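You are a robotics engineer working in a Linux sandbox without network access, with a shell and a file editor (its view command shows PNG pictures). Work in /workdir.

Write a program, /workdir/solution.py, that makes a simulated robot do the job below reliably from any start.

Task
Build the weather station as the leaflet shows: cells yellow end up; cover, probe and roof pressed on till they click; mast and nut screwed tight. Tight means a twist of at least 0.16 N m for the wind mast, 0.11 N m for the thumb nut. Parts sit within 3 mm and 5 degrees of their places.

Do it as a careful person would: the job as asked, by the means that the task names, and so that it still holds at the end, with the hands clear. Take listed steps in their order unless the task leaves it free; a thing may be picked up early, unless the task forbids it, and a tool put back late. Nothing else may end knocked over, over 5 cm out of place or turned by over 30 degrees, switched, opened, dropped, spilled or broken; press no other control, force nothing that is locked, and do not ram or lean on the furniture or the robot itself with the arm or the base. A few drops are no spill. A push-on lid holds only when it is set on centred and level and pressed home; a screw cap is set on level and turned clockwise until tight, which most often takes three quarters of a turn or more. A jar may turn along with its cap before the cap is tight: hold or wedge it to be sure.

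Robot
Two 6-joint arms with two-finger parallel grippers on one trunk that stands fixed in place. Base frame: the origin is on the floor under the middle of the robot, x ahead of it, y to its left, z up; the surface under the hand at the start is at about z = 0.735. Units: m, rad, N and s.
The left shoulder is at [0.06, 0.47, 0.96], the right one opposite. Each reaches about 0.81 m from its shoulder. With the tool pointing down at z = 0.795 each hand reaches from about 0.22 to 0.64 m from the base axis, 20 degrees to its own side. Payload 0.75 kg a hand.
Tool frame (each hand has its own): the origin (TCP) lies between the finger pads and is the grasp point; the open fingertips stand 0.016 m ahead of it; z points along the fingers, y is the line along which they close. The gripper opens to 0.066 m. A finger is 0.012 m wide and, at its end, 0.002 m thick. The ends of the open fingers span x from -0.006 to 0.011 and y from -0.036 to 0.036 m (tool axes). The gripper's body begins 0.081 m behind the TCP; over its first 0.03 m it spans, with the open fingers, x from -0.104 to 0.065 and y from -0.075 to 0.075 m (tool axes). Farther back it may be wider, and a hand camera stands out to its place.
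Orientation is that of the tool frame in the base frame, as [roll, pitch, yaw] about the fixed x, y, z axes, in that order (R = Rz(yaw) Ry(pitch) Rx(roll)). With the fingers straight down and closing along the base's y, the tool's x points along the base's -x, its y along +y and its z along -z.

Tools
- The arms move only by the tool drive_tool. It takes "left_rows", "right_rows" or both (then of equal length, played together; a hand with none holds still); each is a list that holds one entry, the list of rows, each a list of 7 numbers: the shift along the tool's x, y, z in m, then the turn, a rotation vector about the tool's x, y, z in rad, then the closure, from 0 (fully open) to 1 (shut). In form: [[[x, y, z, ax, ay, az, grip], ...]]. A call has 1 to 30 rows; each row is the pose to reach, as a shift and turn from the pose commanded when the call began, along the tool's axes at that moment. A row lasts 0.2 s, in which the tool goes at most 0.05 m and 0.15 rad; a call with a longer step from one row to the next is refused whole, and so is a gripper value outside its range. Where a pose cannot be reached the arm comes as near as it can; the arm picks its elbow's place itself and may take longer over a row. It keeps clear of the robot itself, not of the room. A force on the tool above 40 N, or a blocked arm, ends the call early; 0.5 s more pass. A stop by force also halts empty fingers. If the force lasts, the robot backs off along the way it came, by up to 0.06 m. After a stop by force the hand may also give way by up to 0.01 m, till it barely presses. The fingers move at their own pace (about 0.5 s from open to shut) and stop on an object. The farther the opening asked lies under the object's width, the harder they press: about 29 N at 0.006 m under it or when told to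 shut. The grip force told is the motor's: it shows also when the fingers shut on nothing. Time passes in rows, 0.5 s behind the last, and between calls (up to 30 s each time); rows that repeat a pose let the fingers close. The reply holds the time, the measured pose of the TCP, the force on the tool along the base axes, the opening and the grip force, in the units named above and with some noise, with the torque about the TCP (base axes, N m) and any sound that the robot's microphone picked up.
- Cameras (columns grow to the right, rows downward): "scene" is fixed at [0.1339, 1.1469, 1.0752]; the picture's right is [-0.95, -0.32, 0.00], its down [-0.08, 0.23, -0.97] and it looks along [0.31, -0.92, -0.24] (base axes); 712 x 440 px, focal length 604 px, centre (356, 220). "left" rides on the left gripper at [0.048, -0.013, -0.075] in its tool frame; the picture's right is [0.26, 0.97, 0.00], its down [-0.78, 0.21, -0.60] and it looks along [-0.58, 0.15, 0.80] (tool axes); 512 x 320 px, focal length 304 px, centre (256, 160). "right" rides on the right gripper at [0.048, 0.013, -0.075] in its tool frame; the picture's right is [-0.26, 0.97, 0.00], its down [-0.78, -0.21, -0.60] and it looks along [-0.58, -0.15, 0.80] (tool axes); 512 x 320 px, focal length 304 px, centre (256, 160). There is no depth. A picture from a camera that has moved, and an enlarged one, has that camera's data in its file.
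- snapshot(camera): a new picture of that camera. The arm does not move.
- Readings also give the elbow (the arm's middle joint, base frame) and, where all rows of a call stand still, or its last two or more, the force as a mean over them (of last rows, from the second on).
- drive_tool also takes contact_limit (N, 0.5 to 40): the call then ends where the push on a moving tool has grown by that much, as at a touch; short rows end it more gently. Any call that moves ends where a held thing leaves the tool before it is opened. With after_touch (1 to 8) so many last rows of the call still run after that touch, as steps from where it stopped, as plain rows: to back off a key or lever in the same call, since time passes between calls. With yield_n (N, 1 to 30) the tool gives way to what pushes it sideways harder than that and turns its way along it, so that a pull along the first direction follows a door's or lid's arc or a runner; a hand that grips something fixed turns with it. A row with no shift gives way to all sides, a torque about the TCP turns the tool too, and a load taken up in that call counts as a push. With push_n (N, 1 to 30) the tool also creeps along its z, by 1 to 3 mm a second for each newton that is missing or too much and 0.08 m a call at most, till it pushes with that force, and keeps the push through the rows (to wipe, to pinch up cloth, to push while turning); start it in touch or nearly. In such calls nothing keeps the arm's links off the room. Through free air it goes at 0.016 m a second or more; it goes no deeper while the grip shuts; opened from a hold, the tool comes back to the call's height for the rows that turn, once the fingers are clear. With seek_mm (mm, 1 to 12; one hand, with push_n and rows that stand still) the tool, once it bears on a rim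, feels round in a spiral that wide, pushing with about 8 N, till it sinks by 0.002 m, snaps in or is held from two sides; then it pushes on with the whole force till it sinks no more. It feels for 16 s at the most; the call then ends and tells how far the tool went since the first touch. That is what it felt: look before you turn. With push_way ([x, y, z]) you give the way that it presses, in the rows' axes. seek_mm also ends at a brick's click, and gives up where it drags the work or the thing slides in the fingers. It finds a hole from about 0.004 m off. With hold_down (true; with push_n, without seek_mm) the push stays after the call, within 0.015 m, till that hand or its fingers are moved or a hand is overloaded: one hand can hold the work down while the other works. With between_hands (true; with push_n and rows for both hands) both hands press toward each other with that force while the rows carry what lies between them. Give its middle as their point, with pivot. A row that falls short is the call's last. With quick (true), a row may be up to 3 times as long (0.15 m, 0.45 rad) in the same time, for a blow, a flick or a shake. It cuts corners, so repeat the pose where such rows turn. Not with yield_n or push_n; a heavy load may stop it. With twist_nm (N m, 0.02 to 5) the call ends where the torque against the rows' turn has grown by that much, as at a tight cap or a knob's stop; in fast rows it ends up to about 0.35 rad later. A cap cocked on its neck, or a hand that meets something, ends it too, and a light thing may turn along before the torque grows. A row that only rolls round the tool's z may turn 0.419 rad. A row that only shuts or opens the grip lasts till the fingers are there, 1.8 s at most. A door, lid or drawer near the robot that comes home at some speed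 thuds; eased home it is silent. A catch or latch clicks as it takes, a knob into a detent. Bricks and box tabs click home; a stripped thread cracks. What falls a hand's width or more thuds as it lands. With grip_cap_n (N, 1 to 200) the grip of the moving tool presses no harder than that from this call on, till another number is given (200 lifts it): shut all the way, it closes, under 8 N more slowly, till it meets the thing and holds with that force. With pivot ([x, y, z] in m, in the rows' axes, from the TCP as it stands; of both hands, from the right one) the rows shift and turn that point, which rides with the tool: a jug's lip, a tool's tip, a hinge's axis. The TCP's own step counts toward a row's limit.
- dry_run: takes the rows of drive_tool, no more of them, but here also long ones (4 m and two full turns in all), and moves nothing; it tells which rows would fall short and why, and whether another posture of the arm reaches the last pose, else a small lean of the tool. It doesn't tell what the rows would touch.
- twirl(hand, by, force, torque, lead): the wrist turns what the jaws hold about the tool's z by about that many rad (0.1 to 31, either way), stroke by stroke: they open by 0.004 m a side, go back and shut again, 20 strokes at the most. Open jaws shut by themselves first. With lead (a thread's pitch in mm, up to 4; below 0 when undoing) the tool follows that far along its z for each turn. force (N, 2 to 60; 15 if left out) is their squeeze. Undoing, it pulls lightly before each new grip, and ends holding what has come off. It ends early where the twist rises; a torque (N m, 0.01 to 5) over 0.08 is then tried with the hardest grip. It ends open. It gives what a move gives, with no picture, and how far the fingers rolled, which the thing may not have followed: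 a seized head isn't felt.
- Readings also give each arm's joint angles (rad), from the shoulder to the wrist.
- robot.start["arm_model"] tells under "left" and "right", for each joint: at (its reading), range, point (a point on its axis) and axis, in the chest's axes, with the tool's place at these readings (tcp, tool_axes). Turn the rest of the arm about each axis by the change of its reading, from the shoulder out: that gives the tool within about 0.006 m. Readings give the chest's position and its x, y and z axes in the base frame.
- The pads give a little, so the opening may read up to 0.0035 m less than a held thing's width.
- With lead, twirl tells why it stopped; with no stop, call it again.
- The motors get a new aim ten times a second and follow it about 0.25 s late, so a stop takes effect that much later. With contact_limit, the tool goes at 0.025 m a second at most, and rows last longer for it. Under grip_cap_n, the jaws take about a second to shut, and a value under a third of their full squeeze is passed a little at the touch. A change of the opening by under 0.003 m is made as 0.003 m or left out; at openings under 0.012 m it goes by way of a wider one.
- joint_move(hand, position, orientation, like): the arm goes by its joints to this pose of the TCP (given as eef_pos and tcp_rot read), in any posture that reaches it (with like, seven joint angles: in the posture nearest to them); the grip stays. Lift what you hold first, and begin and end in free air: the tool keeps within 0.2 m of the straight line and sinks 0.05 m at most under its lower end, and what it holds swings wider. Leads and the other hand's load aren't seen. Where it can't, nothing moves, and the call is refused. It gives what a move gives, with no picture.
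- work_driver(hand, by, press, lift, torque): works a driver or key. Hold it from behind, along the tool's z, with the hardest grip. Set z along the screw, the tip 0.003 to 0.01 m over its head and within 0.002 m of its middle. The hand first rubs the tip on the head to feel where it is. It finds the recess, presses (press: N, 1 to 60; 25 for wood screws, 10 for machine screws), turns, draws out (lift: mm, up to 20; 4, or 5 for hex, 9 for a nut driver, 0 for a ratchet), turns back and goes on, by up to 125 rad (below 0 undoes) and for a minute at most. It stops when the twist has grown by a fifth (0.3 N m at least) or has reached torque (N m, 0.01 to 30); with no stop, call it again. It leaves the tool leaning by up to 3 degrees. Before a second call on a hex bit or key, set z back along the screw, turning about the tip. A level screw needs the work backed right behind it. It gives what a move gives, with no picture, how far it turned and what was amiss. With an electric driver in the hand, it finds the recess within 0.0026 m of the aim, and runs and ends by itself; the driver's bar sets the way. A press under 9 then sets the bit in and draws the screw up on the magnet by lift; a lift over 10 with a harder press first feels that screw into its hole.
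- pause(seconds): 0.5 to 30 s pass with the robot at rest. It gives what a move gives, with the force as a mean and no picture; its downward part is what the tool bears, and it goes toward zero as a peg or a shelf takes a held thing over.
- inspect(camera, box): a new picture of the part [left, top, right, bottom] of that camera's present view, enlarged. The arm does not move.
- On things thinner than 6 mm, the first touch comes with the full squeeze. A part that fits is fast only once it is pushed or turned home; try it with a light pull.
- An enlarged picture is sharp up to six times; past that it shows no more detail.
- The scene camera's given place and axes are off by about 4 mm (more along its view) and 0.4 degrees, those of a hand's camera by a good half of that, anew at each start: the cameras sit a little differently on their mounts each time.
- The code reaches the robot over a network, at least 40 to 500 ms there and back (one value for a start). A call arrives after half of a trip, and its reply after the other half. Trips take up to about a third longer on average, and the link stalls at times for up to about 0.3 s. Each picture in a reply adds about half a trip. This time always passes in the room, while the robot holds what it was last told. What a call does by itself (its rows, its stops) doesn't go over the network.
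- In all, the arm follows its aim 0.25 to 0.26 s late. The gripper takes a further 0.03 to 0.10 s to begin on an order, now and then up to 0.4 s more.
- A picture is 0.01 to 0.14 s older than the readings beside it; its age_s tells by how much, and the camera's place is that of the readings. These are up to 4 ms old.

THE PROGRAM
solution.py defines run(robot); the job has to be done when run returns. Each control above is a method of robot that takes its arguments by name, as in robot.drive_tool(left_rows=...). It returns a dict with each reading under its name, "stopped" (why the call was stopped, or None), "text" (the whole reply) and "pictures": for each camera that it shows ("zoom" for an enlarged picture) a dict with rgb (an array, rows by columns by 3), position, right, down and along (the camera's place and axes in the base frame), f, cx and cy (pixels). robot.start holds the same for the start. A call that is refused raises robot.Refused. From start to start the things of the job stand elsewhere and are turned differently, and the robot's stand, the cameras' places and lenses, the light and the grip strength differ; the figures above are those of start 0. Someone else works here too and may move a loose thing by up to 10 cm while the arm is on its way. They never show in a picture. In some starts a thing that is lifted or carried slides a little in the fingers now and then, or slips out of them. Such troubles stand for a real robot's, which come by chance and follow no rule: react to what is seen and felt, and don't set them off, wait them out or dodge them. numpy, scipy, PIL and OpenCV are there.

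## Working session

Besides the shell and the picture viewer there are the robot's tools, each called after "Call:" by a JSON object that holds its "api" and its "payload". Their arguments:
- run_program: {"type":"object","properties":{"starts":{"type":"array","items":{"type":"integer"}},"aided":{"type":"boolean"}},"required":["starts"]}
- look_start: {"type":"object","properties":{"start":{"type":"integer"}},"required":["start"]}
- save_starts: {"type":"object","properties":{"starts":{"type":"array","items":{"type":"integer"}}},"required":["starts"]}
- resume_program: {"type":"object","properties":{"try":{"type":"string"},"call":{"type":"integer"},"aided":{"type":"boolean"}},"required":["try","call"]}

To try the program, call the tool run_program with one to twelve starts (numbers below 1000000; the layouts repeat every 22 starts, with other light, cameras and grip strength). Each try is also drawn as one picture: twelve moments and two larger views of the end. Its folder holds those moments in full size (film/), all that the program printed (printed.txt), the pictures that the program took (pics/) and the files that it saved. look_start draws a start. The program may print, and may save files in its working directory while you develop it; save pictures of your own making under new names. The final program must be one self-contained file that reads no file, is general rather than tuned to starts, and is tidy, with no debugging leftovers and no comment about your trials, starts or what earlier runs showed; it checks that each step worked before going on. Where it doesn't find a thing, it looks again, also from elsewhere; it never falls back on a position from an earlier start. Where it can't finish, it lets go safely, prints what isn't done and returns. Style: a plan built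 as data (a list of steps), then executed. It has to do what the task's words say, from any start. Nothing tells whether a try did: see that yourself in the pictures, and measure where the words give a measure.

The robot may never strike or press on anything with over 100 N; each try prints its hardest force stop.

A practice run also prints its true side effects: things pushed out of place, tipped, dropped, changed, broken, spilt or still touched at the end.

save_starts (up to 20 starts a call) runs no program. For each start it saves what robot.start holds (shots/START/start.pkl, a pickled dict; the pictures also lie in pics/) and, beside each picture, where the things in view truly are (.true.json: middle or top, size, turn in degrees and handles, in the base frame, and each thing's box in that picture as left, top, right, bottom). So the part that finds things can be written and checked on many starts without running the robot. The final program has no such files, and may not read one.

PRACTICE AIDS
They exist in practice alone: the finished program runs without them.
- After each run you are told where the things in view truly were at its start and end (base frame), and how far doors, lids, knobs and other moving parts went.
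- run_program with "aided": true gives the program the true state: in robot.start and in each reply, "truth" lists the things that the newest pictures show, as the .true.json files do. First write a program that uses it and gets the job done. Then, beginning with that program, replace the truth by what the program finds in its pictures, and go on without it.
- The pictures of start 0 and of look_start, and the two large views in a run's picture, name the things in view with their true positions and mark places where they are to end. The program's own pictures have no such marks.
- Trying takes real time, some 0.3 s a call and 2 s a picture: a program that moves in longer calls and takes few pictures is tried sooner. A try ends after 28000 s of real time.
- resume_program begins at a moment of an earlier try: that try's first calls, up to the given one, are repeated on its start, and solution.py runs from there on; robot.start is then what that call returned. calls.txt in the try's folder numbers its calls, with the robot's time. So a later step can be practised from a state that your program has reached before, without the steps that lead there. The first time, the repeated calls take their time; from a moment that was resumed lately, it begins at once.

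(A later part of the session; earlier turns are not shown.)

```bash
cd /workdir && cat src/k_build.py | sed -n 1,420p
```

```text
# ------------------------------------------------------------------ building

HOVER, TIPPED, PERCHED = 12 * MM, 8 * DEG, 20 * DEG
TOP_PUSH, SEATED, CENTRED, SQUARE, ROUNDS = 32.0, 2.3 * MM, 3 * MM, 4.5 * DEG, 12
STRAY, SHORT_STROKE, FIRM_TURN = 3.5 * MM, 50 * DEG, 70 * DEG
PROBE_FOOT, PROBE_REACH, PLUMB = np.array([TEMP, 0, 32.5]) * MM, 60 * MM, 1.5 * MM
AWKWARD, CLEARING_COST, LAYING_COST, NEIGHBOURHOOD, SWINGS = 4.0, 1.5, 5.0, 0.13, (-16, -12, -8, 8, 12, 16)

# A way to get at a part: what is put aside first, the socket by which the base is swung, and the base after that.
Clearing = collections.namedtuple("Clearing", "cost blockers socket base")


def sample(thing, count=40):
    return apply(thing.T, thing.shape.skin[::max(1, len(thing.shape.skin) // count)])


def credit(thing, support, views, scene):
    """How well the pictures bear out a fitted part, from 0 to 1."""
    share, count = support
    return share * min(count / 12, 1) * colouring(thing, views, scene, unseen=1.0)


def slips(T, hand):
    """A held part's pose, and those to which it may have slid or tipped between the pads."""
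    across = hand[:3, 1]
    return [T] + [shifted(T, slip * MM * way) for slip in (-7, 7) for way in (UP, np.cross(UP, across))] \
        + [turned(T, tip * DEG * across, apply(hand, PAD)) for tip in (-7, 7, -16, 16, -28, 28)]


def best_fit(thing, guesses, spread, views, scene):
    """Fits a part from one guess after another, the likeliest first, and keeps the best; returns its credit."""
    trials = []
    for number, T in enumerate(guesses):
        thing.T = T
        support = fit({thing: belief(thing, *spread)}, views, scene, (7, 5, 3, 2, 1.2, 0.8), 0.8 * MM)[thing]
        trials.append((credit(thing, support, views, scene) * (0.93 if number else 1), number, thing.T))
    worth, _, thing.T = max(trials)
    note("  trials", np.array([t[0] for t in trials]))
    return worth


class Builder(Bench):
    """Takes the parts, puts them in their places and checks them there."""

    def __init__(self, robot):
        super().__init__(robot)
        self.mishaps = Trouble, robot.Refused, np.linalg.LinAlgError
        self.placed, self.fast = None, False    # this step's part once it is on, and whether it has clicked or is tight
        self.passes = 0                         # how often it has been twisted or drawn upright
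        self.upset, self.stale = False, True    # whether the hands have to be freed, and the parts to be found anew
        self.swings = []                        # the sockets by which the base is swung aside, and its poses before
        self.clearings_left = 5

    def host(self, step):
        return next(thing for thing in [self.base] + self.built if thing.kind == step.host)

    def seat(self, step, height=0.0, turn=0.0):
        """A level pose over the step's place, along the axis of its host."""
        place = apply(self.host(step).T, np.array(step.place) * MM + height * UP)
        return pose(place, self.base.T[:3, :3] @ rot_z(turn))

    def offset(self, step, thing):
        """Where a part's foot is, seen from its seat."""
        return apply(inv(self.seat(step)), thing.T[:3, 3])

    def squared(self, step, thing, height):
        """The pose nearest to a part's own in which it stands straight, so far over its seat."""
        axes = self.seat(step)[:3, :3]
        turn = heading(axes.T @ rot(swing(thing.T[:3, 2], axes[:, 2])) @ thing.T[:3, 0])
        return self.seat(step, height, math.pi * round(turn / math.pi) if thing.kind == "cover" else turn)

    # Measuring

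    def close_views(self, ball, points, elevation, side=None):
        """Two pictures by the nearer hand's camera, and all that may show in them."""
        arm = min(self.arms, key=lambda arm: norm(ball[0] - arm.shoulder))
        self.park(arm.other)
        if arm.drift > MOST_DRIFT:
            self.park(arm)
        return self.views_of(arm, ball, points, elevation, side), self.scene(arm)

    def examine(self, thing):
        """Fits a loose part to new close pictures, from several guesses, as an inner edge may pass for its contour."""
        side = thing.T[:3, 2] if thing.kind in ("cover", "tube") and lean(thing.T) > 0.5 else None
        views, scene = self.close_views((thing.middle, thing.shape.radius + 12 * MM), sample(thing), 38 * DEG, side)
        before, trials = thing.T, []
        for number, shift in enumerate([0 * UP, 0 * UP, *circle(3 * MM, 0, 4)]):
            thing.T = shifted(before, shift)
            fit({thing: resting_belief(thing, self.mat, 4 * MM)}, views, scene, (6, 4) * (not number) + (2.5, 1.5), MM)
            support = fit({thing: grounded_belief(thing, self.mat)}, views, scene, (2.5, 1.5, 0.8, 0.5), 0.7 * MM)
            trials.append((credit(thing, support[thing], views, scene), number, thing.T))
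        worth, _, thing.T = max(trials)
        note("examine", thing.kind, np.array([t[0] for t in trials]), d6(before, thing.T), mm(thing.middle), lean(thing.T) / DEG)
        keep("look_" + thing.kind, views, [thing], scene)
        if worth < 0.25:
            raise Trouble(f"the {thing.kind} is not where it was")
        if back_to_front(thing, views):
            note("turned over")
            turn_over(thing)

    def track(self, step, views, scene):
        """Follows the base, which may slide, and lays the pictures true on the step's host."""
        base, host = self.base, self.host(step)
        prior = belief(base, (1.5 * MM, 1.5 * MM, FIXED), (FIXED, FIXED, 0.006))
        before, v0 = self.base.T.copy(), [v.T for v in views]  # dev
        share, _ = fit({base: prior}, views, scene, (3, 2, 1.2), 2.5 * MM, self.riders(base), 10 * MM)[base]
        fit({host: belief(host)}, views, scene, (3, 2, 1.2), 2 * MM, self.riders(host), 7 * MM)
        note("  track", share, "base", d6(before, self.base.T), "slips", *[mm((inv(a) @ v.T)[:2, 3]) for a, v in zip(v0, views)])
        if share < 0.35:
            keep("lost", views, [self.base, host], scene)
            raise Trouble("the station is not where it was")

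    def riders(self, host):
        return [thing for thing in self.built if thing is not self.placed and host.kind in ("base", HOSTS[thing.kind])]

    def find_held(self, step, arm, elevation):
        """Fits the part that is held over its seat to pictures of both cameras; tells whether it shows there."""
        thing, host, watcher = arm.load, self.host(step), arm.other
        entry, top = self.seat(step, step.travel * MM)[:3, 3], apply(thing.T, [0, 0, min(thing.shape.height, 0.08)])
        radius = max(norm(top - entry) / 2 + 16 * MM, min(thing.shape.radius, 0.05) + 8 * MM)
        points = np.vstack([sample(thing, 30), entry + circle(12 * MM, 0, 12)])
        views = self.views_of(watcher, ((entry + top) / 2 - UP * 8 * MM, radius), points, elevation) + [arm.look()]
        scene, before = self.scene(watcher), thing.T
        self.track(step, views, scene)
        best_fit(thing, slips(before, arm.hand), (3 * MM, (0.05, 0.15, 0.05), arm.hand[:3, :3]), views, scene)
        beliefs = {host: belief(host), thing: belief(thing, MM, 0.02)}
        support = fit(beliefs, views, scene, (2, 1.2, 0.8, 0.5), MM, self.riders(host))
        note("measure", support[thing], credit(thing, support[thing], views, scene), support[host], "in hand", d6(inv(arm.hand) @ before, inv(arm.hand) @ thing.T))
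        keep("hover_" + thing.kind, views, [thing, host], scene)
        return credit(thing, support[thing], views, scene) > 0.2

    def measure_load(self, step, arm):
        """Notes how the held part sits in the hand."""
        for elevation in (20, 36):
            if self.find_held(step, arm, elevation * DEG):
                return arm.hold(arm.load)
            arm.load.T = arm.hand @ arm.grip
        raise Trouble(f"the {step.part} does not show in the fingers as it should")

    def find_placed(self, step, elevation):
        """Fits the part that has been put on to new pictures; tells whether it shows on its seat."""
        thing, host, span = self.placed, self.host(step), step.travel * MM + self.placed.shape.height
        ball = self.seat(step, span / 2 - 6 * MM)[:3, 3], max(span / 2, thing.shape.radius, 20 * MM) + 18 * MM
        expected = np.clip(self.offset(step, thing)[2], 0, step.travel * MM)
        thing.T = self.squared(step, thing, expected)
        views, scene = self.close_views(ball, sample(thing), elevation)
        self.track(step, views, scene)
        guesses = [pose((0, 0, height)) for height in np.r_[expected, np.arange(0, step.travel + 6, 6) * MM]]
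        guesses += [pose(rotation=rot_z(turn * DEG)) for turn in SPINS.get(thing.kind, ())[1:]]
        guesses += [pose((0, 0, (step.travel - 2) * MM), rot(tip)) for tip in circle(PERCHED, 0, 8)]
        spread = (1.5 * MM, 1.5 * MM, 3 * MM), (0.05, 0.05, 0.2)
        worth = best_fit(thing, self.squared(step, thing, 0.0) @ guesses, spread, views, scene)
        beliefs = {host: belief(host), thing: belief(thing, *spread)}
        fit(beliefs, views, scene, (2.5, 1.5, 0.8, 0.5), 1.5 * MM, self.riders(host))
        note("check", thing.kind, worth, mm(self.offset(step, thing)), lean(thing.T) / DEG)
        keep("done_" + thing.kind, views, [thing, host], scene)
        if back_to_front(thing, views):
            note("turned over")
            turn_over(thing)
        return worth > 0.32 and self.offset(step, thing)[2] > -2 * SEATED

    def check(self, step):
        """Returns how high the part that has been put on stands over its seat, or None if it is askew.

        What seems amiss is looked at again from higher up.
        """
        thing, askew = self.placed, None
        for elevation in (24, 38, 52):
            if self.find_placed(step, elevation * DEG):
                askew, offset = thing.T, self.offset(step, thing)
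                if lean(thing.T) > math.pi / 2:
                    break
                if max(lean(thing.T) / SQUARE, norm(offset[:2]) / CENTRED) < (2 if self.fast or step.twists else 1):
                    if not (step.clicks and self.fast):     # what has clicked keeps its slant
                        thing.T = self.squared(step, thing, offset[2] if offset[2] > SEATED else 0.0)
                    return offset[2]
        if self.fast:
            thing.T = self.squared(step, thing, 0.0)
        elif askew is None:
            self.built.remove(thing)
            self.placed = None
        else:
            thing.T = askew
            return None
        raise Trouble(f"the {thing.kind} does not show in its place")

    # Carrying

    def reach(self, thing, hold):
        """Brings the open fingers round a part, or the shut ones over it; returns the hand's pose there."""
        arm = hold.arm
        self.park(arm.other)
        arm.open_to(hold.style.opening)
        self.go(arm, arm.joints(thing.T @ hold.grip @ pose(hold.away)))
        if hold.style.span:
            views, scene = [arm.look()], self.scene(arm)
            before = thing.T.copy()  # dev
            support = fit({thing: belief(thing, 0.8 * MM, 0.005)}, views, scene, (3.5, 2, 1.2, 0.8), 0.3 * MM)[thing]
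            note("pre", support, credit(thing, support, views, scene), d6(before, thing.T))
            keep("pre_" + thing.kind, views, [thing], scene)
            if thing is not self.placed and credit(thing, support, views, scene) < 0.07:
                raise Trouble(f"the {thing.kind} is not where it was")
        arm.engaged = hold
        if not arm.settle(thing.T @ hold.grip, PAD, np.array([1.3, 1.3, 1.2]) * MM):
            raise Trouble(f"the fingers cannot get at the {thing.kind}")
        return thing.T @ hold.grip

    def shut_on(self, thing, arm):
        arm.open_to(0)
        if not arm.grips:
            note("width", mm(arm.width))
            raise Trouble(f"the fingers did not get the {thing.kind}")

    def pick(self, thing, hold, rise):
        arm = hold.arm
        self.reach(thing, hold)
        if thing is self.placed:
            self.loose.append(self.built.pop())
            self.placed = None
        self.shut_on(thing, arm)
        note("shut", mm(arm.width), hold.style.span, d6(arm.hand, thing.T @ hold.grip))
        across, middle = arm.hand[:3, 1], apply(thing.T, [0, 0, apply(hold.grip, PAD)[2]])
        thing.T = shifted(thing.T, across * (across @ (arm.hand[:3, 3] - middle)))
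        arm.hold(thing)
        arm.slide(shifted(arm.hand, UP * rise))

    def carry(self, arm, sites):
        """Takes the held part over the site that suits its hand best; returns the hand's pose at that site."""
        turns = [pose(rotation=rot_z(turn * DEG)) for turn in range(0, 360, 180 if arm.load.kind == "cover" else 5)]
        holds = [(site.best(arm, arm.engaged.style, site.thing.T @ turns @ inv(arm.grip)), site) for site in sites]
        hold, site = min(holds, key=lambda pair: pair[0].cost, default=(Hold(math.inf), None))
        if hold.arm is None:
            raise Trouble(f"the {arm.load.kind} cannot be set down as it is held")
        hand, arm.engaged = site.thing.T @ hold.grip, hold
        self.go(arm, arm.joints(shifted(hand, UP * site.rise)))
        return hand

    def set_down(self, arm, sites):
        hand = self.carry(arm, sites)
        hand = shifted(hand, -UP * heights_over_ground(apply(hand @ arm.grip, arm.load.shape.points), self.mat).min())
        if arm.settle(shifted(hand, 5 * MM * UP), PAD, 3 * MM):
            for _, push in itertools.islice(arm.descent(PAD, apply(hand, PAD)[2]), 12):
                if push > 2 or arm.hand[2, 3] < hand[2, 3] - 2 * MM:
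                    break
        note("down", d6(arm.hand, hand))
        arm.let_go()

    def fetch(self, step):
        """Takes the step's part, if need be anew by way of a stage; returns the arm that holds it, and its goal."""
        candidates = [self.placed] if self.placed else [thing for thing in self.loose if thing.kind == step.part]
        thing = min(candidates, key=lambda thing: max(self.pick_cost(thing), AWKWARD) + norm(self.offset(step, thing)))
        top = step.travel * MM + HOVER
        for _ in range(4):
            if not self.placed:
                self.examine(thing)
            sunk = top - apply(inv(self.seat(step)) @ thing.T, thing.shape.points)[:, 2].min()
            rooms, rise = self.rooms(thing), max(sunk, HOVER) if self.placed else LIFT
            goal = Site(thing.at(self.seat(step)), rooms, top, self.seat(step, 0, -step.first_turn), spins=True)
            hold, site = first_leg(Site(thing, rooms, rise), goal, lambda: self.stages(thing, rooms))
            note("hold", hold.arm.name, hold.style.tilt / DEG, hold.style, hold.cost, "direct" if site is goal else site.thing.T[:3, 3])
            self.pick(thing, hold, rise)
            if site is goal:
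                return hold.arm, goal
            self.set_down(hold.arm, [site])
        raise Trouble(f"no hand gets a useful hold on the {step.part}")

    # Making room

    def foreseen(self, kind):
        """The bench as it will be when the last part of a kind has its turn."""
        steps = PLAN[:max(number for number, step in enumerate(PLAN) if step.part == kind)]
        bench = self.imagined(base=self.base.at(self.swings[0][1] if self.swings else self.base.T), built=[],
                              loose=[t for t in self.loose if all(t.kind != step.part for step in steps)])
        for step in steps:
            bench.built.append(Thing(step.part, bench.seat(step)))
        return bench

    def best_clearing(self, thing):
        """The easiest way to get at a part, if need be with a neighbour put aside or the base swung round."""
        ways, others = [Clearing(self.pick_cost(thing), [], None, self.base)], [t for t in self.loose if t is not thing]
        for other in others if self.clearings_left else ():
            if norm(other.middle - thing.middle) < NEIGHBOURHOOD + other.shape.radius:
                fuss = CLEARING_COST + self.pick_cost(other) + LAYING_COST * (other.kind in ("probe", "mast"))
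                cost = self.imagined(loose=[t for t in others if t is not other]).pick_cost(thing)
                ways.append(Clearing(cost + fuss, [other], None, self.base))
        for socket, angle in itertools.product(SOCKETS, SWINGS if self.clearings_left else ()):
            far_end = apply(self.base.T, [-1.35 * SOCKETS[socket], 0, 0])
            base = self.base.at(turned(self.base.T, angle * DEG * UP, far_end))
            if base.T[0, 3] < self.base.T[0, 3]:
                blockers = [t for t in self.loose if overlap(t, base) > -10 * MM]
                fuss = CLEARING_COST + abs(angle) * DEG + len(blockers)
                ways.append(Clearing(self.imagined(base=base).pick_cost(thing) + fuss, blockers, socket, base))
        return min(ways, key=lambda way: way.cost)

    def swing_base(self, socket, T):
        """Takes the base by a socket and draws it round to a pose."""
        base = self.base
        hold = best_hold(Site(base, self.rooms(base), end=T, spot=socket))
        note("swing", socket, hold.arm.name, hold.style.tilt / DEG, hold.cost, d6(base.T, T))
        self.reach(base, hold)
        self.shut_on(base, hold.arm)
        hold.arm.drag(T @ inv(base.T) @ hold.arm.hand, 4 * MM)
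        self.move_station(T)
        hold.arm.let_go()

    def put_aside(self, thing, *planned):
        """Carries a loose part to free ground in front."""
        rooms = self.rooms(thing)
        start = Site(thing, rooms)
        ways = [cheapest_way(start, stage, []) for stage in self.stages(thing, rooms, *planned)]
        for hold, stage in min(ways, key=lambda way: way[0], default=(math.inf, []))[1]:
            note("aside", thing.kind, hold.arm.name, hold.style, hold.cost, stage.thing.T[:3, 3])
            self.pick(thing, hold, LIFT)
            self.set_down(hold.arm, [stage])

    def make_room(self):
        """Brings to the front what would be shut in at its turn; tells whether that has moved the base.

        A base that has been swung aside is swung back once the parts are out.
        """
        for thing in self.loose:
            later = self.foreseen(thing.kind).pick_cost(thing)
            if later > AWKWARD and self.best_clearing(thing).cost < later - 1:
                self.examine(thing)
                way = self.best_clearing(thing)
                note("shut in", thing.kind, later, way.cost, [t.kind for t in way.blockers], way.socket)
                self.clearings_left -= bool(way.blockers or way.socket)
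                for other in way.blockers:
                    self.examine(other)
                    self.put_aside(other, way.base)
                if way.socket:
                    self.swings += 2 * [(way.socket, self.base.T)]      # two tries for the way back
                    self.swing_base(way.socket, way.base.T)
                    return True
                if way.blockers:
                    return self.make_room()
                self.put_aside(thing)
        while self.swings:
            socket, before = self.swings.pop()
            if norm(difference(self.base.T, before)[:3]) > 8 * MM:
                self.swing_base(socket, before)
                return True
        return False

    # Fitting together

    def lower(self, step, arm, patience):
        """Lowers the held part toward its seat; tells whether it got far enough to be let go.

        Until it is inside its guide, it is pushed with no more than `patience`.
        """
        arm.clicked, inside = False, False
        for reply, push in itertools.islice(arm.descent(arm.grip[:3, 3], self.seat(step)[2, 3]), 60):
            *aside, height = self.offset(step, arm.load)
            if not (inside or arm.clicked) and norm(aside) > 2 * CENTRED:
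                break
            inside = height < (step.travel - 2.5) * MM or arm.clicked
            home = arm.clicked if step.clicks else inside and push > 2 if step.twists else push and height < 1.8 * MM
            if home or reply["stopped"] or push > (step.force if inside else patience) or height < -3 * MM:
                break
        note("lowered", inside, arm.clicked, mm(self.offset(step, arm.load)))
        if not inside:  # dev
            keep("blocked_" + step.part, [arm.other.look(arm.load.T[:3, 3], 0.03)], [arm.load, self.host(step)], self.scene(arm.other))
        arm.ease()
        if not arm.grips:
            raise Trouble(f"the {step.part} has left the fingers")
        return inside and (step.twists or step.pressable or height < 2 * SEATED)

    def lift_off(self, step, arm):
        arm.slide(shifted(arm.hand, UP * max(step.travel * MM + HOVER - self.offset(step, arm.load)[2], 3 * MM)))

    def put_on(self, step):
        """Lines the part up over its seat and lowers it, anew if it meets a rim; a screw gets its first turn."""
        arm, goal = self.fetch(step)
        self.carry(arm, [goal])
        for patience in step.force * np.array([0.5, 0.5, 0.75, 1]):
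            self.measure_load(step, arm)
            if lean(arm.load.T) > TIPPED:
                self.carry(arm, [goal])
                self.measure_load(step, arm)
            hand = self.squared(step, arm.load, (step.travel + 3) * MM) @ inv(arm.grip)
            aligned = arm.settle(hand, arm.grip[:3, 3], np.array([0.7, 0.7, 2]) * MM)
            note("aligned", aligned, mm(self.offset(step, arm.load)))
            if aligned and self.lower(step, arm, patience):
                break
            self.lift_off(step, arm)
        else:
            raise Trouble(f"the {step.part} does not go in")
        if step.first_turn:
            arm.orbit(shifted(arm.hand, -2 * MM * UP), self.seat(step)[:3, 3], -step.first_turn)
            arm.ease()
        self.leave_on(arm)
        self.fast = step.clicks and arm.clicked

    def leave_on(self, arm):
        self.placed, self.fast, self.passes = arm.load, False, 0
        self.loose.remove(arm.load)
        self.built.append(arm.load)
        arm.let_go()

    def press(self, step):
        """Presses the part home with shut fingers on its top; tells whether it clicked."""
        thing = self.placed
        hold = best_hold(Site(thing, self.rooms(thing), spot=f"{thing.kind} top"))
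        note("press", hold.arm.name, hold.style.tilt / DEG, hold.cost)
        arm, touch = hold.arm, apply(self.reach(thing, hold), PAD)[2] - TOP_GAP * MM
        floor, arm.clicked = touch - self.offset(step, thing)[2] - 6 * MM, False
        for reply, push in itertools.islice(arm.descent(PAD, touch), 60):
            if arm.clicked or reply["stopped"] or push > TOP_PUSH or apply(arm.hand, PAD)[2] < floor:
                break
        arm.ease()
        arm.let_go()
        return arm.clicked

    def true_up(self):
        """Tells whether the probe stands upright; if a click has left it leaning, draws it up by the topmost part."""
        thing, foot = self.placed, apply(self.base.T, PROBE_FOOT)
        views, scene = self.close_views((foot + 25 * MM * UP, 65 * MM), sample(thing), 24 * DEG)
```

```bash
cd /workdir && cat src/k_build.py | sed -n 420,580p; cat src/j_plan.py
```

```text
        views, scene = self.close_views((foot + 25 * MM * UP, 65 * MM), sample(thing), 24 * DEG)
        fit({self.base: belief(self.base)}, views, scene, (3, 2, 1.2), 2.5 * MM, roam=7 * MM)
        beliefs = {self.base: belief(self.base), thing: belief(thing, (2 * MM, 2 * MM, MM), 0.04)}
        fit(beliefs, views, scene, (4, 2.5, 1.5, 0.8, 0.5), MM)
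        astray = (apply(thing.T, [0, 0, foot[2] + PROBE_REACH - thing.T[2, 3]]) - foot) * [1, 1, 0]
        note("plumb", thing.kind, mm(astray), thing.T[:2, 2] / DEG)
        keep("plumb_" + thing.kind, views, [thing, self.base], scene)
        if norm(astray) < PLUMB * (1 + self.passes / 4):
            return True
        hold, self.passes = best_hold(Site(thing, self.rooms(thing))), self.passes + 1
        arm, hand = hold.arm, self.reach(thing, hold)
        self.shut_on(thing, arm)
        across = arm.hand[:3, 1]
        note("  squeezed", d6(hand, arm.hand))
        arm.drag(shifted(arm.hand, across * (across @ (hand - arm.hand)[:3, 3]) - astray), 0.7 * MM)
        thing.T = turned(thing.T, np.cross(astray, UP) / PROBE_REACH, foot)
        arm.let_go()
        return False

    def sight(self, arm):
        """Finds the screw between the open fingers anew, as the arm's readings have it in this posture."""
        thing, views, scene = self.placed, [arm.look()], self.scene(arm)
        before = thing.T
        prior = belief(thing, (2.5 * MM, 2.5 * MM, 0.6 * MM), 0.001)
        support = fit({thing: prior}, views, scene, (6, 4, 2.5, 1.5, 0.8), 0.3 * MM)[thing]
        note("  sight", support, credit(thing, support, views, scene), mm(thing.T[:3, 3] - before[:3, 3]))
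        thing.T = shifted(before, thing.T[:3, 3] - before[:3, 3])
        if credit(thing, support, views, scene) < 0.2:
            keep("sight_" + thing.kind, views, [thing], scene)
            raise Trouble(f"the {thing.kind} does not show between the fingers")

    def wind(self, step, spot, twist, turns):
        """Turns the screw clockwise in strokes; tells whether it came to resist with this twist within so many turns.

        Strokes with open fingers teach the arm its slack at both ends, and the twist of its own friction.
        After a firm stroke they are kept short, as fingers that slip on a tight screw may roll off it.
        """
        thing = self.placed
        hold, back, forth = widest_sweep(Site(thing.at(self.squared(step, thing, 0.0)), self.rooms(thing), spot=spot))
        note("wind", spot, hold.arm.name, hold.style.tilt / DEG, back / DEG, forth / DEG, mm(self.offset(step, thing)))
        thing.T, arm = self.squared(step, thing, np.clip(self.offset(step, thing)[2], 0, step.travel * MM)), hold.arm
        self.park(arm)
        self.reach(thing, hold)
        slack, idle, firm, tight = {back: arm.bias, forth: arm.bias}, [], [], False
        angle_left, firm_turn = turns * 2 * math.pi, 0.0

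        def swing_open(end):
            arm.bias = slack.get(end, slack[back])
            arm.orbit(thing.T @ hold.grip, thing.T[:3, 3], end, free=True)
            slack[end] = arm.bias

        while not tight and angle_left > 0:
            start = min(back, forth + SHORT_STROKE) if any(firm[-2:]) else back
            swing_open(start)
            self.sight(arm)
            pads = apply(thing.T @ hold.grip, PAD)
            miss = apply(arm.hand, PAD) - pads  # dev
            if len(idle) < 3 or norm(apply(arm.hand, PAD) - pads) > STRAY:
                swing_open(forth)
                idle.append(arm.torque[2])
                note("  idle", mm(miss), arm.torque[2], mm(apply(arm.hand, PAD) - pads))
                if len(idle) > len(firm) + 9:
                    raise Trouble(f"the fingers cannot follow the {thing.kind}")
                continue
            self.shut_on(thing, arm)
            axis, arm.bias = pads + arm.hand[:3, 1] * (arm.hand[:3, 1] @ (arm.hand[:3, 3] - pads)), slack[forth]
            h0 = arm.hand  # dev
            arm.orbit(shifted(arm.hand, -MM * UP), axis, forth - start)
            firm.append(arm.torque[2] - np.median(idle) > twist)
            angle_left -= start - forth
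            firm_turn += firm[-1] * (start - forth)
            tight = firm[-1] and sum(firm[-6:]) >= 3 and firm_turn > FIRM_TURN
            note("  STROKE", len(firm), "FIRM" if firm[-1] else "", f"a={rotvec(arm.hand[:3, :3] @ h0[:3, :3].T)[2] / DEG:.0f}", arm.torque[2] - np.median(idle), "miss", mm(miss), "end", mm(apply(arm.hand @ inv(h0), axis) - axis), mm(arm.width), "at", mm(self.offset(step, thing)))
            arm.open_to(hold.style.opening)
        swing_open(back)
        arm.orbit(thing.T @ hold.grip, thing.T[:3, 3], 0.0)
        arm.let_go()
        return tight

    # Seeing a step through

    def free_hands(self, step):
        """Sets down what is still held, and takes both hands out of the way."""
        for arm in self.arms:
            if arm.engaged:
                arm.ease()
            over_seat = arm.load and norm(self.offset(step, arm.load)[:2]) < 20 * MM
            if arm.load and arm.grips:
                if over_seat:
                    self.lift_off(step, arm)
                self.park(arm.other)
                self.set_down(arm, self.stages(arm.load, {arm: self.room(arm, alone=True)}))
            elif over_seat:
                self.leave_on(arm)
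            elif arm.engaged:
                arm.let_go()
        self.park(self.arms[1])
        for arm in self.arms:
            if not self.park(arm):
                arm.slide(shifted(arm.hand, LIFT * UP))
                raise Trouble(f"the {arm.name} hand finds no way out")
        self.upset = False

    def advance(self, step):
        """Does what the step needs next; tells whether it is seen to be done."""
        if self.upset:
            self.free_hands(step)
        while self.stale:
            self.take_stock(collections.Counter(s.part for s in PLAN) - collections.Counter(t.kind for t in self.built))
            self.stale = self.make_room()
        if not self.placed and any(thing.kind == step.part for thing in self.loose):
            self.put_on(step)
        elif not self.placed:       # a part that is nowhere else may be on its seat
            self.placed = Thing(step.part, self.seat(step))
            self.built.append(self.placed)
        height = self.check(step)
        if height is None:
            self.put_on(step)
        elif step.twists and (height > SEATED or not self.fast):
            stage = step.twists[self.passes % len(step.twists)]
            self.fast = self.wind(step, *stage) and stage is step.twists[-1]
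            self.passes += 1
        elif height < SEATED and (self.fast or not step.clicks):
            return not step.may_lean or self.true_up()
        elif step.pressable:
            self.fast |= self.press(step)
        else:
            self.put_on(step)
        return False

    def carry_out(self, step):
        """Works at a step until it is done, starting afresh after a mishap; tells whether that worked."""
        self.placed, self.fast, self.passes = None, False, 0
        for _ in range(ROUNDS):
            try:
                if self.advance(step):
                    self.placed.shape = HUBS.get(step.part, self.placed.shape)
                    return True
            except self.mishaps as mishap:
                print(f"{step.part}: {mishap}")
                note("TROUBLE", step.part, mishap)
                self.upset = self.stale = True
        return False

    def withdraw(self, step):
        for _ in range(3):
            try:
                return self.free_hands(step)
            except self.mishaps as mishap:
                print(f"withdrawing: {mishap}")


def run(robot):
    builder = Builder(robot)
    left = list(itertools.dropwhile(builder.carry_out, PLAN))
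    builder.withdraw((left or PLAN)[0])
    print("Not done: " + ", ".join(step.part for step in left) if left else "The weather station is built.")


# ------------------------------------------------------------------ the plan

@dataclass(frozen=True)
class Step:
    """A part goes on or into its host, down a guide of `travel` mm to `place` (mm, in the host's frame).

    The fingers that hold it push with up to `force`.  A part that `clicks` is pressed until it does,
    and drawn upright if it `may_lean` after that.
    A screw gets a `first_turn` from the hand that brings it.  Its `twists` tell where it is held after that,
    the twist in N m up to which it is turned there, and the most turns.
    """
    part: str
    host: str
    place: tuple
    travel: float
    force: float = 9.0
    clicks: bool = False
    may_lean: bool = False
    first_turn: float = 0.0
    twists: tuple = ()

    @property
    def pressable(self):
        return f"{self.part} top" in GRIPS


PLAN = [
    Step("cell", "base", (HOLDER - CELL_STEP, 0, 26.5), 33.5, force=14),
    Step("cell", "base", (HOLDER + CELL_STEP, 0, 26.5), 33.5, force=14),
    Step("cover", "base", (HOLDER, 0, 27.1), 49, force=20, clicks=True),
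    Step("probe", "base", (TEMP, 0, 27.5), 10, force=20, clicks=True, may_lean=True),
    Step("louvre", "probe", (0, 0, 10), 62),
    Step("louvre", "probe", (0, 0, 23), 49),
    Step("louvre", "probe", (0, 0, 36), 36),
    Step("louvre", "probe", (0, 0, 49), 23),
    Step("roof", "probe", (0, 0, 62.5), 9.5, force=20, clicks=True, may_lean=True),
    Step("tube", "base", (RAIN, 0, 26), 17.5),
    Step("funnel", "tube", (0, 0, 60), 10),
    Step("mast", "base", (WIND, 0, 27.5), 10, first_turn=20 * DEG,
         twists=(("mast", 0.12, 5.5), ("mast collar", 0.18, 1.5))),
    Step("rotor", "mast", (0, 0, 99), 71),
    Step("ring", "mast", (0, 0, 129), 41),
    Step("vane", "mast", (0, 0, 137.3), 32.7),
    Step("nut", "mast", (0, 0, 162), 12, first_turn=45 * DEG, twists=(("nut", 0.14, 9),)),
]
HOSTS = {step.part: step.host for step in PLAN}
```

```bash
cd /workdir && cat src/f_arm.py src/g_room.py
```

```text
# ---------------------------------------------------------------------- arms

ROW_SHIFT, ROW_TURN, MOST_ROWS = 0.045, 0.14, 30
MOST_DRIFT = 25                                     # calls, after which the commanded pose is no longer known well
STIFFNESS = np.array([45, 240, 200, 22, 37, 15])    # of the joints, in N m per rad
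SPRING, STRIDE_PUSH = 400, 1.5                      # a hand's upward give in N per m, and the push of a blocked step
CLICKS = ("snap", "click")
SWOOP, LEAST_TURN = 12 * MM, np.array([0.005, 0.012, 0.010, 0.008, 0.008, 0.008])


def limb(start, end):
    return Thing("limb", pose(start, rot(swing(UP, unit(end - start)))), LIMB)


def cut_short(reply):
    return reply["stopped"] or "out of reach" in reply["text"]


class Arm:
    """One arm with its hand, its camera and the part that it holds."""

    def __init__(self, robot, name):
        start = robot.start
        self.robot, self.name, self.side = robot, name, 1 if name == "left" else -1
        self.shoulder = np.add(start["arm_model"][name]["point"][1], start["chest position"])
        self.adopt(np.zeros(17))
        self.closure, self.clicked, self.other = 0.0, False, None
        self.load = self.grip = self.engaged = None     # the held part, its pose in the hand, and the Hold in use
        self.take(start)
        self.aim, self.bias, self.drift = self.read, np.zeros(6), math.inf
        picture = start["pictures"][name]
        self.mount = self.given_mount = inv(self.read) @ camera_pose(picture)
        self.lens, self.frame = picture["f"], np.array(np.shape(picture["rgb"])[1::-1])
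        self.gain = np.ones(3, np.float32)

    def adopt(self, errors):
        """Takes on a calibration: joint offsets, the camera's shift and turn, and the stand's shift and tilt."""
        self.errors, self.stand = errors, self.stand_at(errors)

    def stand_at(self, errors):
        return shifted(turned(np.eye(4), np.r_[errors[15:], 0], self.shoulder - PEDESTAL * UP), errors[12:15])

    def take(self, reply):
        rotation = Rotation.from_euler("xyz", reply[f"{self.name}_tcp_rot"]).as_matrix()
        self.read, self.width = pose(reply[f"{self.name}_eef_pos"], rotation), reply[f"{self.name}_width"]
        self.force, self.torque = np.array(reply[f"{self.name}_ft_force"]), np.array(reply[f"{self.name}_torque"])
        self.clicked |= any(word in line for line in reply["text"].splitlines() if "heard" in line for word in CLICKS)
        if self.load:
            self.load.T = self.hand @ self.grip

    @property
    def q(self):
        return self.motors(self.read) + self.errors[:6]

    @property
    def hand(self):
        return self.hand_at(self.q)

    def hand_at(self, q):
        return self.stand @ forward(self.shoulder, q)

    def joints(self, T):
        """The true joint angles for one true pose of the hand, or an array of them."""
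        return inverse(self.shoulder, inv(self.stand) @ T)

    def motors(self, T):
        """The joint angles that go with a pose as the robot reads it or is told it."""
        return inverse(self.shoulder, T)

    def hold(self, thing):
        """Notes that the hand holds this thing where it now is, or nothing."""
        self.load, self.grip = thing, thing and inv(self.hand) @ thing.T

    def body(self):
        elbow, wrist, _ = arm_points(self.shoulder, self.q)
        hand = Thing("hand", self.hand, hand_shape(round(self.width / MM)))
        return [hand, limb(elbow, wrist), limb(self.shoulder, elbow)]

    def in_range(self, q):
        return np.minimum(joint_margin(q), joint_margin(q - self.errors[:6]) + 0.05) > 0

    # Moving

    def play(self, aims):
        """Sends commanded poses as rows; returns the last reply."""
        for first in range(0, len(aims), MOST_ROWS):
            batch = aims[first:first + MOST_ROWS]
            steps = np.round([difference(np.eye(4), inv(self.aim) @ T) for T in batch], 4)
            rows = [step + [self.closure] for step in steps.tolist()]
            reply = self.robot.drive_tool(**{f"{self.name}_rows": [rows]})
            self.take(reply)
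            self.other.take(reply)
            self.aim = self.aim @ pose(steps[-1, :3], rot(steps[-1, 3:]))
            self.drift += 1
            if cut_short(reply):
                self.aim, self.drift = self.read, math.inf
                break
        return reply

    def slack(self, q):
        """Each joint's usual sag, and half of its backlash."""
        reach = norm((forward(self.shoulder, q)[:3, 3] - self.shoulder)[:2])
        return np.array([0, 0.01 - 0.052 * reach, -0.010, 0, 0, 0]), np.array([0.003, 0.026 * reach, 0.005, 0, 0, 0])

    def rows_for(self, path, pace):
        """Commanded poses that lead through joint waypoints, and the way that each joint last turns."""
        here, commands = self.q, [self.motors(self.aim)]
        lead = commands[0] - here
        for a, b in zip([here] + path, path):
            way = np.sign(b - a) * (np.abs(b - a) > 0.001)
            for q in (a, b):
                sag, backlash = self.slack(q)
                lead = np.where(way, sag + way * backlash + self.bias - self.errors[:6], lead)
                if q is b or np.abs(q + lead - commands[-1]).max() > 0.006:
                    commands.append(q + lead)
        aims = []
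        for a, b in zip(commands, commands[1:]):
            for count in itertools.count(1):
                poses = [forward(self.shoulder, q) for q in np.linspace(a, b, count + 1)]
                steps = np.array([difference(A, B) for A, B in zip(poses, poses[1:])]).reshape(-1, 2, 3)
                if (np.linalg.norm(steps, axis=2) < pace * np.array([ROW_SHIFT, ROW_TURN])).all():
                    break
            aims += poses[1:]
        return aims, way

    def follow(self, path, pace=1.0, free=True):
        """Moves through joint waypoints.  In free air, what is missed teaches the arm its slack."""
        aims, way = self.rows_for(path, pace)
        reply = self.play(aims + aims[-1:])
        if cut_short(reply):
            raise Trouble(f"the {self.name} arm fell short: {reply['stopped'] or 'out of reach'}")
        if free:
            miss = np.clip(path[-1] - self.q, -0.02, 0.02) * np.abs(way)
            self.bias = np.clip(self.bias + miss * [0.6, 0.6, 0.5, 0.4, 0.4, 0.4], -0.035, 0.035)

    def line(self, T, start=None):
        """Joint waypoints that take the hand straight to a pose."""
        start = self.hand if start is None else start
        step = difference(start, T)
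        count = math.ceil(max(norm(step[:3]) / 0.012, norm(step[3:]) / 0.06, 1e-3))
        return list(self.joints(np.array([between(start, T, (k + 1) / count) for k in range(count)])))

    def slide(self, T, free=True):
        self.follow(self.line(T), 0.3, free)

    def rebase(self):
        """Commands an absolute pose, so that the rows that follow start from a known aim."""
        aim = forward(self.shoulder, self.motors(self.read) + self.slack(self.q)[0])
        mirror = np.where([1, 0, 0, 1, 0, 1], -self.side, 1)
        self.take(self.robot.joint_move(
            hand=self.name, position=aim[:3, 3].tolist(), like=np.insert(self.q * mirror, 2, 0).tolist(),
            orientation=Rotation.from_matrix(aim[:3, :3]).as_euler("xyz").tolist()))
        self.aim, self.bias, self.drift = aim, np.zeros(6), 0

    def swoop(self, T, point):
        """Comes down on a pose with each joint turning one way; returns how far a point of the hand is off."""
        end, above = (self.joints(shifted(T, up * UP)) for up in (0, SWOOP))
        way = np.where(end - above > [0, -0.004, 0, 0, 0, 0], 1, -1)  # a shoulder that hardly turns comes from above
        start = end - way * np.maximum(np.abs(above - end), LEAST_TURN)
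        self.follow(self.line(shifted(T, SWOOP * UP))[:-1] + [start, end], 0.15)
        note("    swoop", mm(apply(self.hand, point) - apply(T, point)), mm(self.bias))
        return apply(self.hand, point) - apply(T, point)

    def orbit(self, T, centre, angle, free=False):
        """Takes the hand round a vertical axis, to the pose T turned by this angle."""
        now = rotvec(self.hand[:3, :3] @ T[:3, :3].T)[2]
        angles = np.linspace(now, angle, 1 + math.ceil(abs(angle - now) / (0.85 * ROW_TURN)))[1:]
        self.follow([self.joints(turned(T, a * UP, centre)) for a in angles], free=free)

    def settle(self, T, point, tolerance, tries=7):
        """Comes down on a pose until a point of the hand is within a tolerance (x, y, z); tells whether it is."""
        self.swoop(shifted(T, 6 * MM * UP), point)
        for leniency in np.linspace(1, 2, tries):
            miss = self.swoop(T, point)
            if miss[2] > 5 * MM or norm(miss) > 10 * MM:
                break
            if norm(miss / tolerance) < leniency:
                return True
        return False

    def pressing(self, q, point):
        """The lead of each joint's aim that makes a point of the hand press down with one newton."""
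        heights = [apply(forward(self.shoulder, q + d), point)[2] for d in np.vstack([1e-4 * np.eye(6), np.zeros(6)])]
        return (heights[6] - np.array(heights[:6])) / 1e-4 / STIFFNESS

    def descent(self, point, floor):
        """Goes on straight down step by step, the shorter the nearer a point of the hand is to the floor's height.

        What resists is met with a growing push on that point.  Yields each step's reply and the push that was in vain.
        """
        height = lambda: apply(self.hand, point)[2]
        top, lead = self.hand, self.motors(self.aim) - self.q
        start, force = height(), 0.0
        while True:
            before = height()
            stride = np.clip(min(start - before - 3 * MM, before - floor - 3 * MM), 2 * MM, 2 * MM if force else 7 * MM)
            q = self.joints(shifted(top, (before - stride - start) * UP))
            aim = forward(self.shoulder, q + lead + force * self.pressing(q, point))
            reply = self.play([between(self.aim, aim, 0.5), aim, aim, aim])
            headway = before - height()
            note("    low", mm(apply(self.hand, point) - apply(top, point))[:2], mm(height() - floor), "f", force, "F", self.force @ rot_z(q[0]))
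            stuck = headway < 0.5 * MM
            yield reply, (force + STRIDE_PUSH) * stuck
            if stuck:
                force = min(1.25 * force + 1.2, force + 3)
            elif force:
                force = max(force - SPRING * (headway - stride), 0.0)

    def drag(self, T, tolerance):
        """Draws what the fingers grip along against its friction, until the hand is at a pose or past it."""
        way, lead = difference(self.hand, T)[:3], np.zeros(3)
        for _ in range(20):
            self.slide(shifted(T, lead), free=False)
            miss = difference(self.hand, T)[:3] * [1, 1, 0]
            note("  drag", d6(self.hand, T), mm(lead), self.force, mm(self.width))
            if norm(miss) < tolerance or miss @ way < 0:
                break
            lead = np.clip(lead + 0.7 * miss + MM * unit(miss), -0.03, 0.03)
        self.ease()

    def ease(self):
        """Takes all push out of the arm."""
        aim = forward(self.shoulder, self.q + self.slack(self.q)[0] + self.bias - self.errors[:6])
        self.play([between(self.aim, aim, share) for share in (0.3, 0.6, 1, 1)])

    def open_to(self, width):
        self.closure = float(np.clip(1 - width / FULL_OPENING, 0, 1))
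        self.play([self.aim] * 2)

    @property
    def grips(self):
        """Whether the fingers stand as wide as the part that they are meant to hold."""
        return -5 < self.width / MM - self.engaged.style.span < 3

    def let_go(self):
        """Opens the fingers, and draws the hand clear."""
        hold, self.engaged = self.engaged, None
        self.hold(None)
        self.open_to(hold.style.opening)
        self.slide(self.hand @ pose(hold.away))

    # Looking

    def camera_at(self, q, errors):
        hand = self.stand_at(errors) @ forward(self.shoulder, q + errors[:6])
        return hand @ pose(errors[6:9], rot(errors[9:12])) @ self.mount

    @property
    def true_mount(self):
        return pose(self.errors[6:9], rot(self.errors[9:12])) @ self.mount

    def look(self, middle=None, radius=None):
        """A new picture; if a ball is given, enlarged to show that ball."""
        if middle is None:
            reply = self.robot.snapshot(camera=self.name)
        else:
            x, y, z = apply(inv(self.hand @ self.true_mount), middle)
            half = np.clip(radius / max(z, 0.02) * self.lens / self.frame[1], 1 / 12, 1 / 2) * self.frame
            centre = np.clip(np.array([x, y]) / max(z, 0.02) * self.lens + self.frame / 2, half, self.frame - half)
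            box = [int(round(edge)) for edge in np.r_[centre - half, centre + half]]
            reply = self.robot.inspect(camera=self.name, box=box)
        picture = reply["pictures"][self.name if middle is None else "zoom"]
        q = self.motors(camera_pose(picture) @ inv(self.given_mount))
        view = View(picture["rgb"], picture["f"], (picture["cx"], picture["cy"]), np.eye(4), self, q)
        self.finish(view)
        return view

    def finish(self, view):
        """Gives a view its calibrated pose and colours, and masks the hand's own fingers."""
        view.T = self.true_mount
        own = [piece.points for piece in hand_shape(round(self.width / MM)).solids[:4]]
        view.free = ~view.cover(own, 3 * view.f / self.lens)
        view.T, view.gain = self.camera_at(view.q, self.errors), self.gain


# ------------------------------------------------------------- keeping clear

# How far the fingertips, finger roots and parts of the gripper's body keep off things.
HAND_MARGINS = np.array([1.2, 1.2, 4, 4, 7, 9, 7, 4]) * MM
TRAVEL_MARGIN, ARM_MARGIN, CUBE = 16 * MM, 22 * MM, 30 * MM
TRUNK = Shape(block("black", (0, 220), (-700, 700), (735, 850)),
              *[lathe("black", (140, 850), (140, 930), at=(60, y, 0), sides=12) for y in (470, -470)])


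class Room:
    """What one arm has to keep clear of: points on things, and the ground under them."""

    def __init__(self, arm, mat, things, other=None):
        self.arm, self.mat = arm, mat
        x, y = mat.shape.points[:, :2].max(0)
        corners = np.array([(x, y, 0), (-x, y, 0), (-x, -y, 0), (x, -y, 0), (x, y, 0)])
        rim = np.vstack([np.linspace(a, b, 200) for a, b in zip(corners, corners[1:])])
        clouds = [(apply(mat.T, rim), 0), (TRUNK.skin, 0)] + [(apply(t.T, t.shape.skin), 0) for t in things]
        clouds += [(apply(t.T, t.shape.skin[::4]), ARM_MARGIN) for t in (other.body() if other else ())]
        self.points = np.vstack([points for points, _ in clouds])
        self.padding = np.concatenate([np.full(len(points), padding) for points, padding in clouds])
        cubes = np.floor(self.points / CUBE).astype(int)
        _, first, number = np.unique(cubes @ [1, 1000, 1000000], return_index=True, return_inverse=True)
        self.centres = (cubes[first] + 0.5) * CUBE
        self.members = np.split(np.argsort(number), np.cumsum(np.bincount(number))[:-1])
        self.reaches = np.array([0.87 * CUBE + self.padding[m].max() for m in self.members])

    def gap(self, piece, T, horizon, ground=True):
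        """How far a solid is from everything, up to the horizon."""
        normals = T[:3, :3] @ piece.planes[:, :3].T
        offsets = piece.planes[:, 3] - T[:3, 3] @ normals
        gap = min(horizon, heights_over_ground(apply(T, piece.points), self.mat).min()) if ground else horizon
        near = np.flatnonzero(np.linalg.norm(self.centres - apply(T, piece.middle), axis=1)
                              < piece.radius + self.reaches + gap)
        near = near[(self.centres[near] @ normals + offsets).max(1) < self.reaches[near] + gap]
        if len(near):
            index = np.concatenate([self.members[k] for k in near])
            gap = min(gap, ((self.points[index] @ normals + offsets).max(1) - self.padding[index]).min())
        return gap

    def spare(self, q, width, enough, load=None, grip=None, low=False, least=0.0):
        """The room that hand, forearm and load have beyond their margins; exact between `least` and `enough`.

        With `low`, the fingertips may come down to the ground.
        """
        T, (elbow, wrist, _) = self.arm.hand_at(q), arm_points(self.arm.shoulder, q)
        solids = [(piece, T, margin) for piece, margin in zip(hand_shape(round(width / MM)).solids, HAND_MARGINS)]
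        solids.append((LIMB.solids[0], limb(elbow, wrist).T, 10 * MM))
        solids += [(piece, T @ grip, 0.0) for piece in (load.shape.solids if load else ())]
        for k, (piece, place, margin) in enumerate(solids):
            enough = min(enough, self.gap(piece, place, enough + margin + 1e-9, k > 1 or not low) - margin)
            if enough < least:
                break
        return enough

    def route(self, goal, chance):
        """Joint waypoints from where the arm is to the goal, or None."""
        arm, start = self.arm, self.arm.q
        spare = lambda q, least: self.spare(q, arm.width, TRAVEL_MARGIN, arm.load, arm.grip, least=least)
        ends = [(arm.hand_at(q)[:3, 3], spare(q, -math.inf) - 3 * MM) for q in (start, goal)]

        def clear(q):
            ways = [(room, norm(arm.hand_at(q)[:3, 3] - end)) for end, room in ends]
            near_ends = [max(room + 0.12 * way, min(room + 0.5 * (way - LIFT), 0)) for room, way in ways]
            need = min(TRAVEL_MARGIN - 1e-6, *near_ends)
            return spare(q, need) >= need

        def joined(a, b):
            count = 2 + int(np.abs(b - a) @ [0.7, 0.7, 0.5, 0.15, 0.2, 0.1] / 0.02)
            shares = np.linspace(0, 1, count + 1)[1:-1]
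            return all(clear(a + share * (b - a)) for share in sorted(shares, key=lambda s: (s * 4.1) % 1))

        def raised(q):
            T = arm.hand_at(q)
            lifts = [UP * up - T[:3, 2] * back for up, back in ((0.04, 0), (0.03, 0.04), (0.09, 0.03), (0.15, 0.06))]
            return [arm.joints(shifted(T, lift)) for lift in lifts]

        def drawn_in():
            hands, backs = [arm.hand_at(q) for q in (start, goal)], (0.09, 0.13) if arm.load else ()
            top = max(T[2, 3] for T in hands) + 0.015
            return [arm.joints(shifted(T, (-back, 0, top - T[2, 3]))) for back in backs for T in hands]

        def random_vias():
            for _ in range(60):
                q = start + chance.uniform(0, 1) * (goal - start) + chance.normal(0, 0.25, 6)
                T = arm.hand_at(q)
                T[2, 3] = chance.uniform(0.92, 1.15)
                yield arm.joints(T)

        if joined(start, goal):
            return [goal]
        trees = [[start]], [[goal]]
        for via in itertools.chain(drawn_in(), raised(start), raised(goal), random_vias()):
            if not (arm.in_range(via) and clear(via)):
                continue
            links = [next((path + [via] for path in tree[:12] if joined(path[-1], via)), None) for tree in trees]
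            if all(links):
                return links[0][1:] + links[1][-2::-1]
            for tree, link in zip(trees, links):
                tree += [link] if link else []
        return None
```

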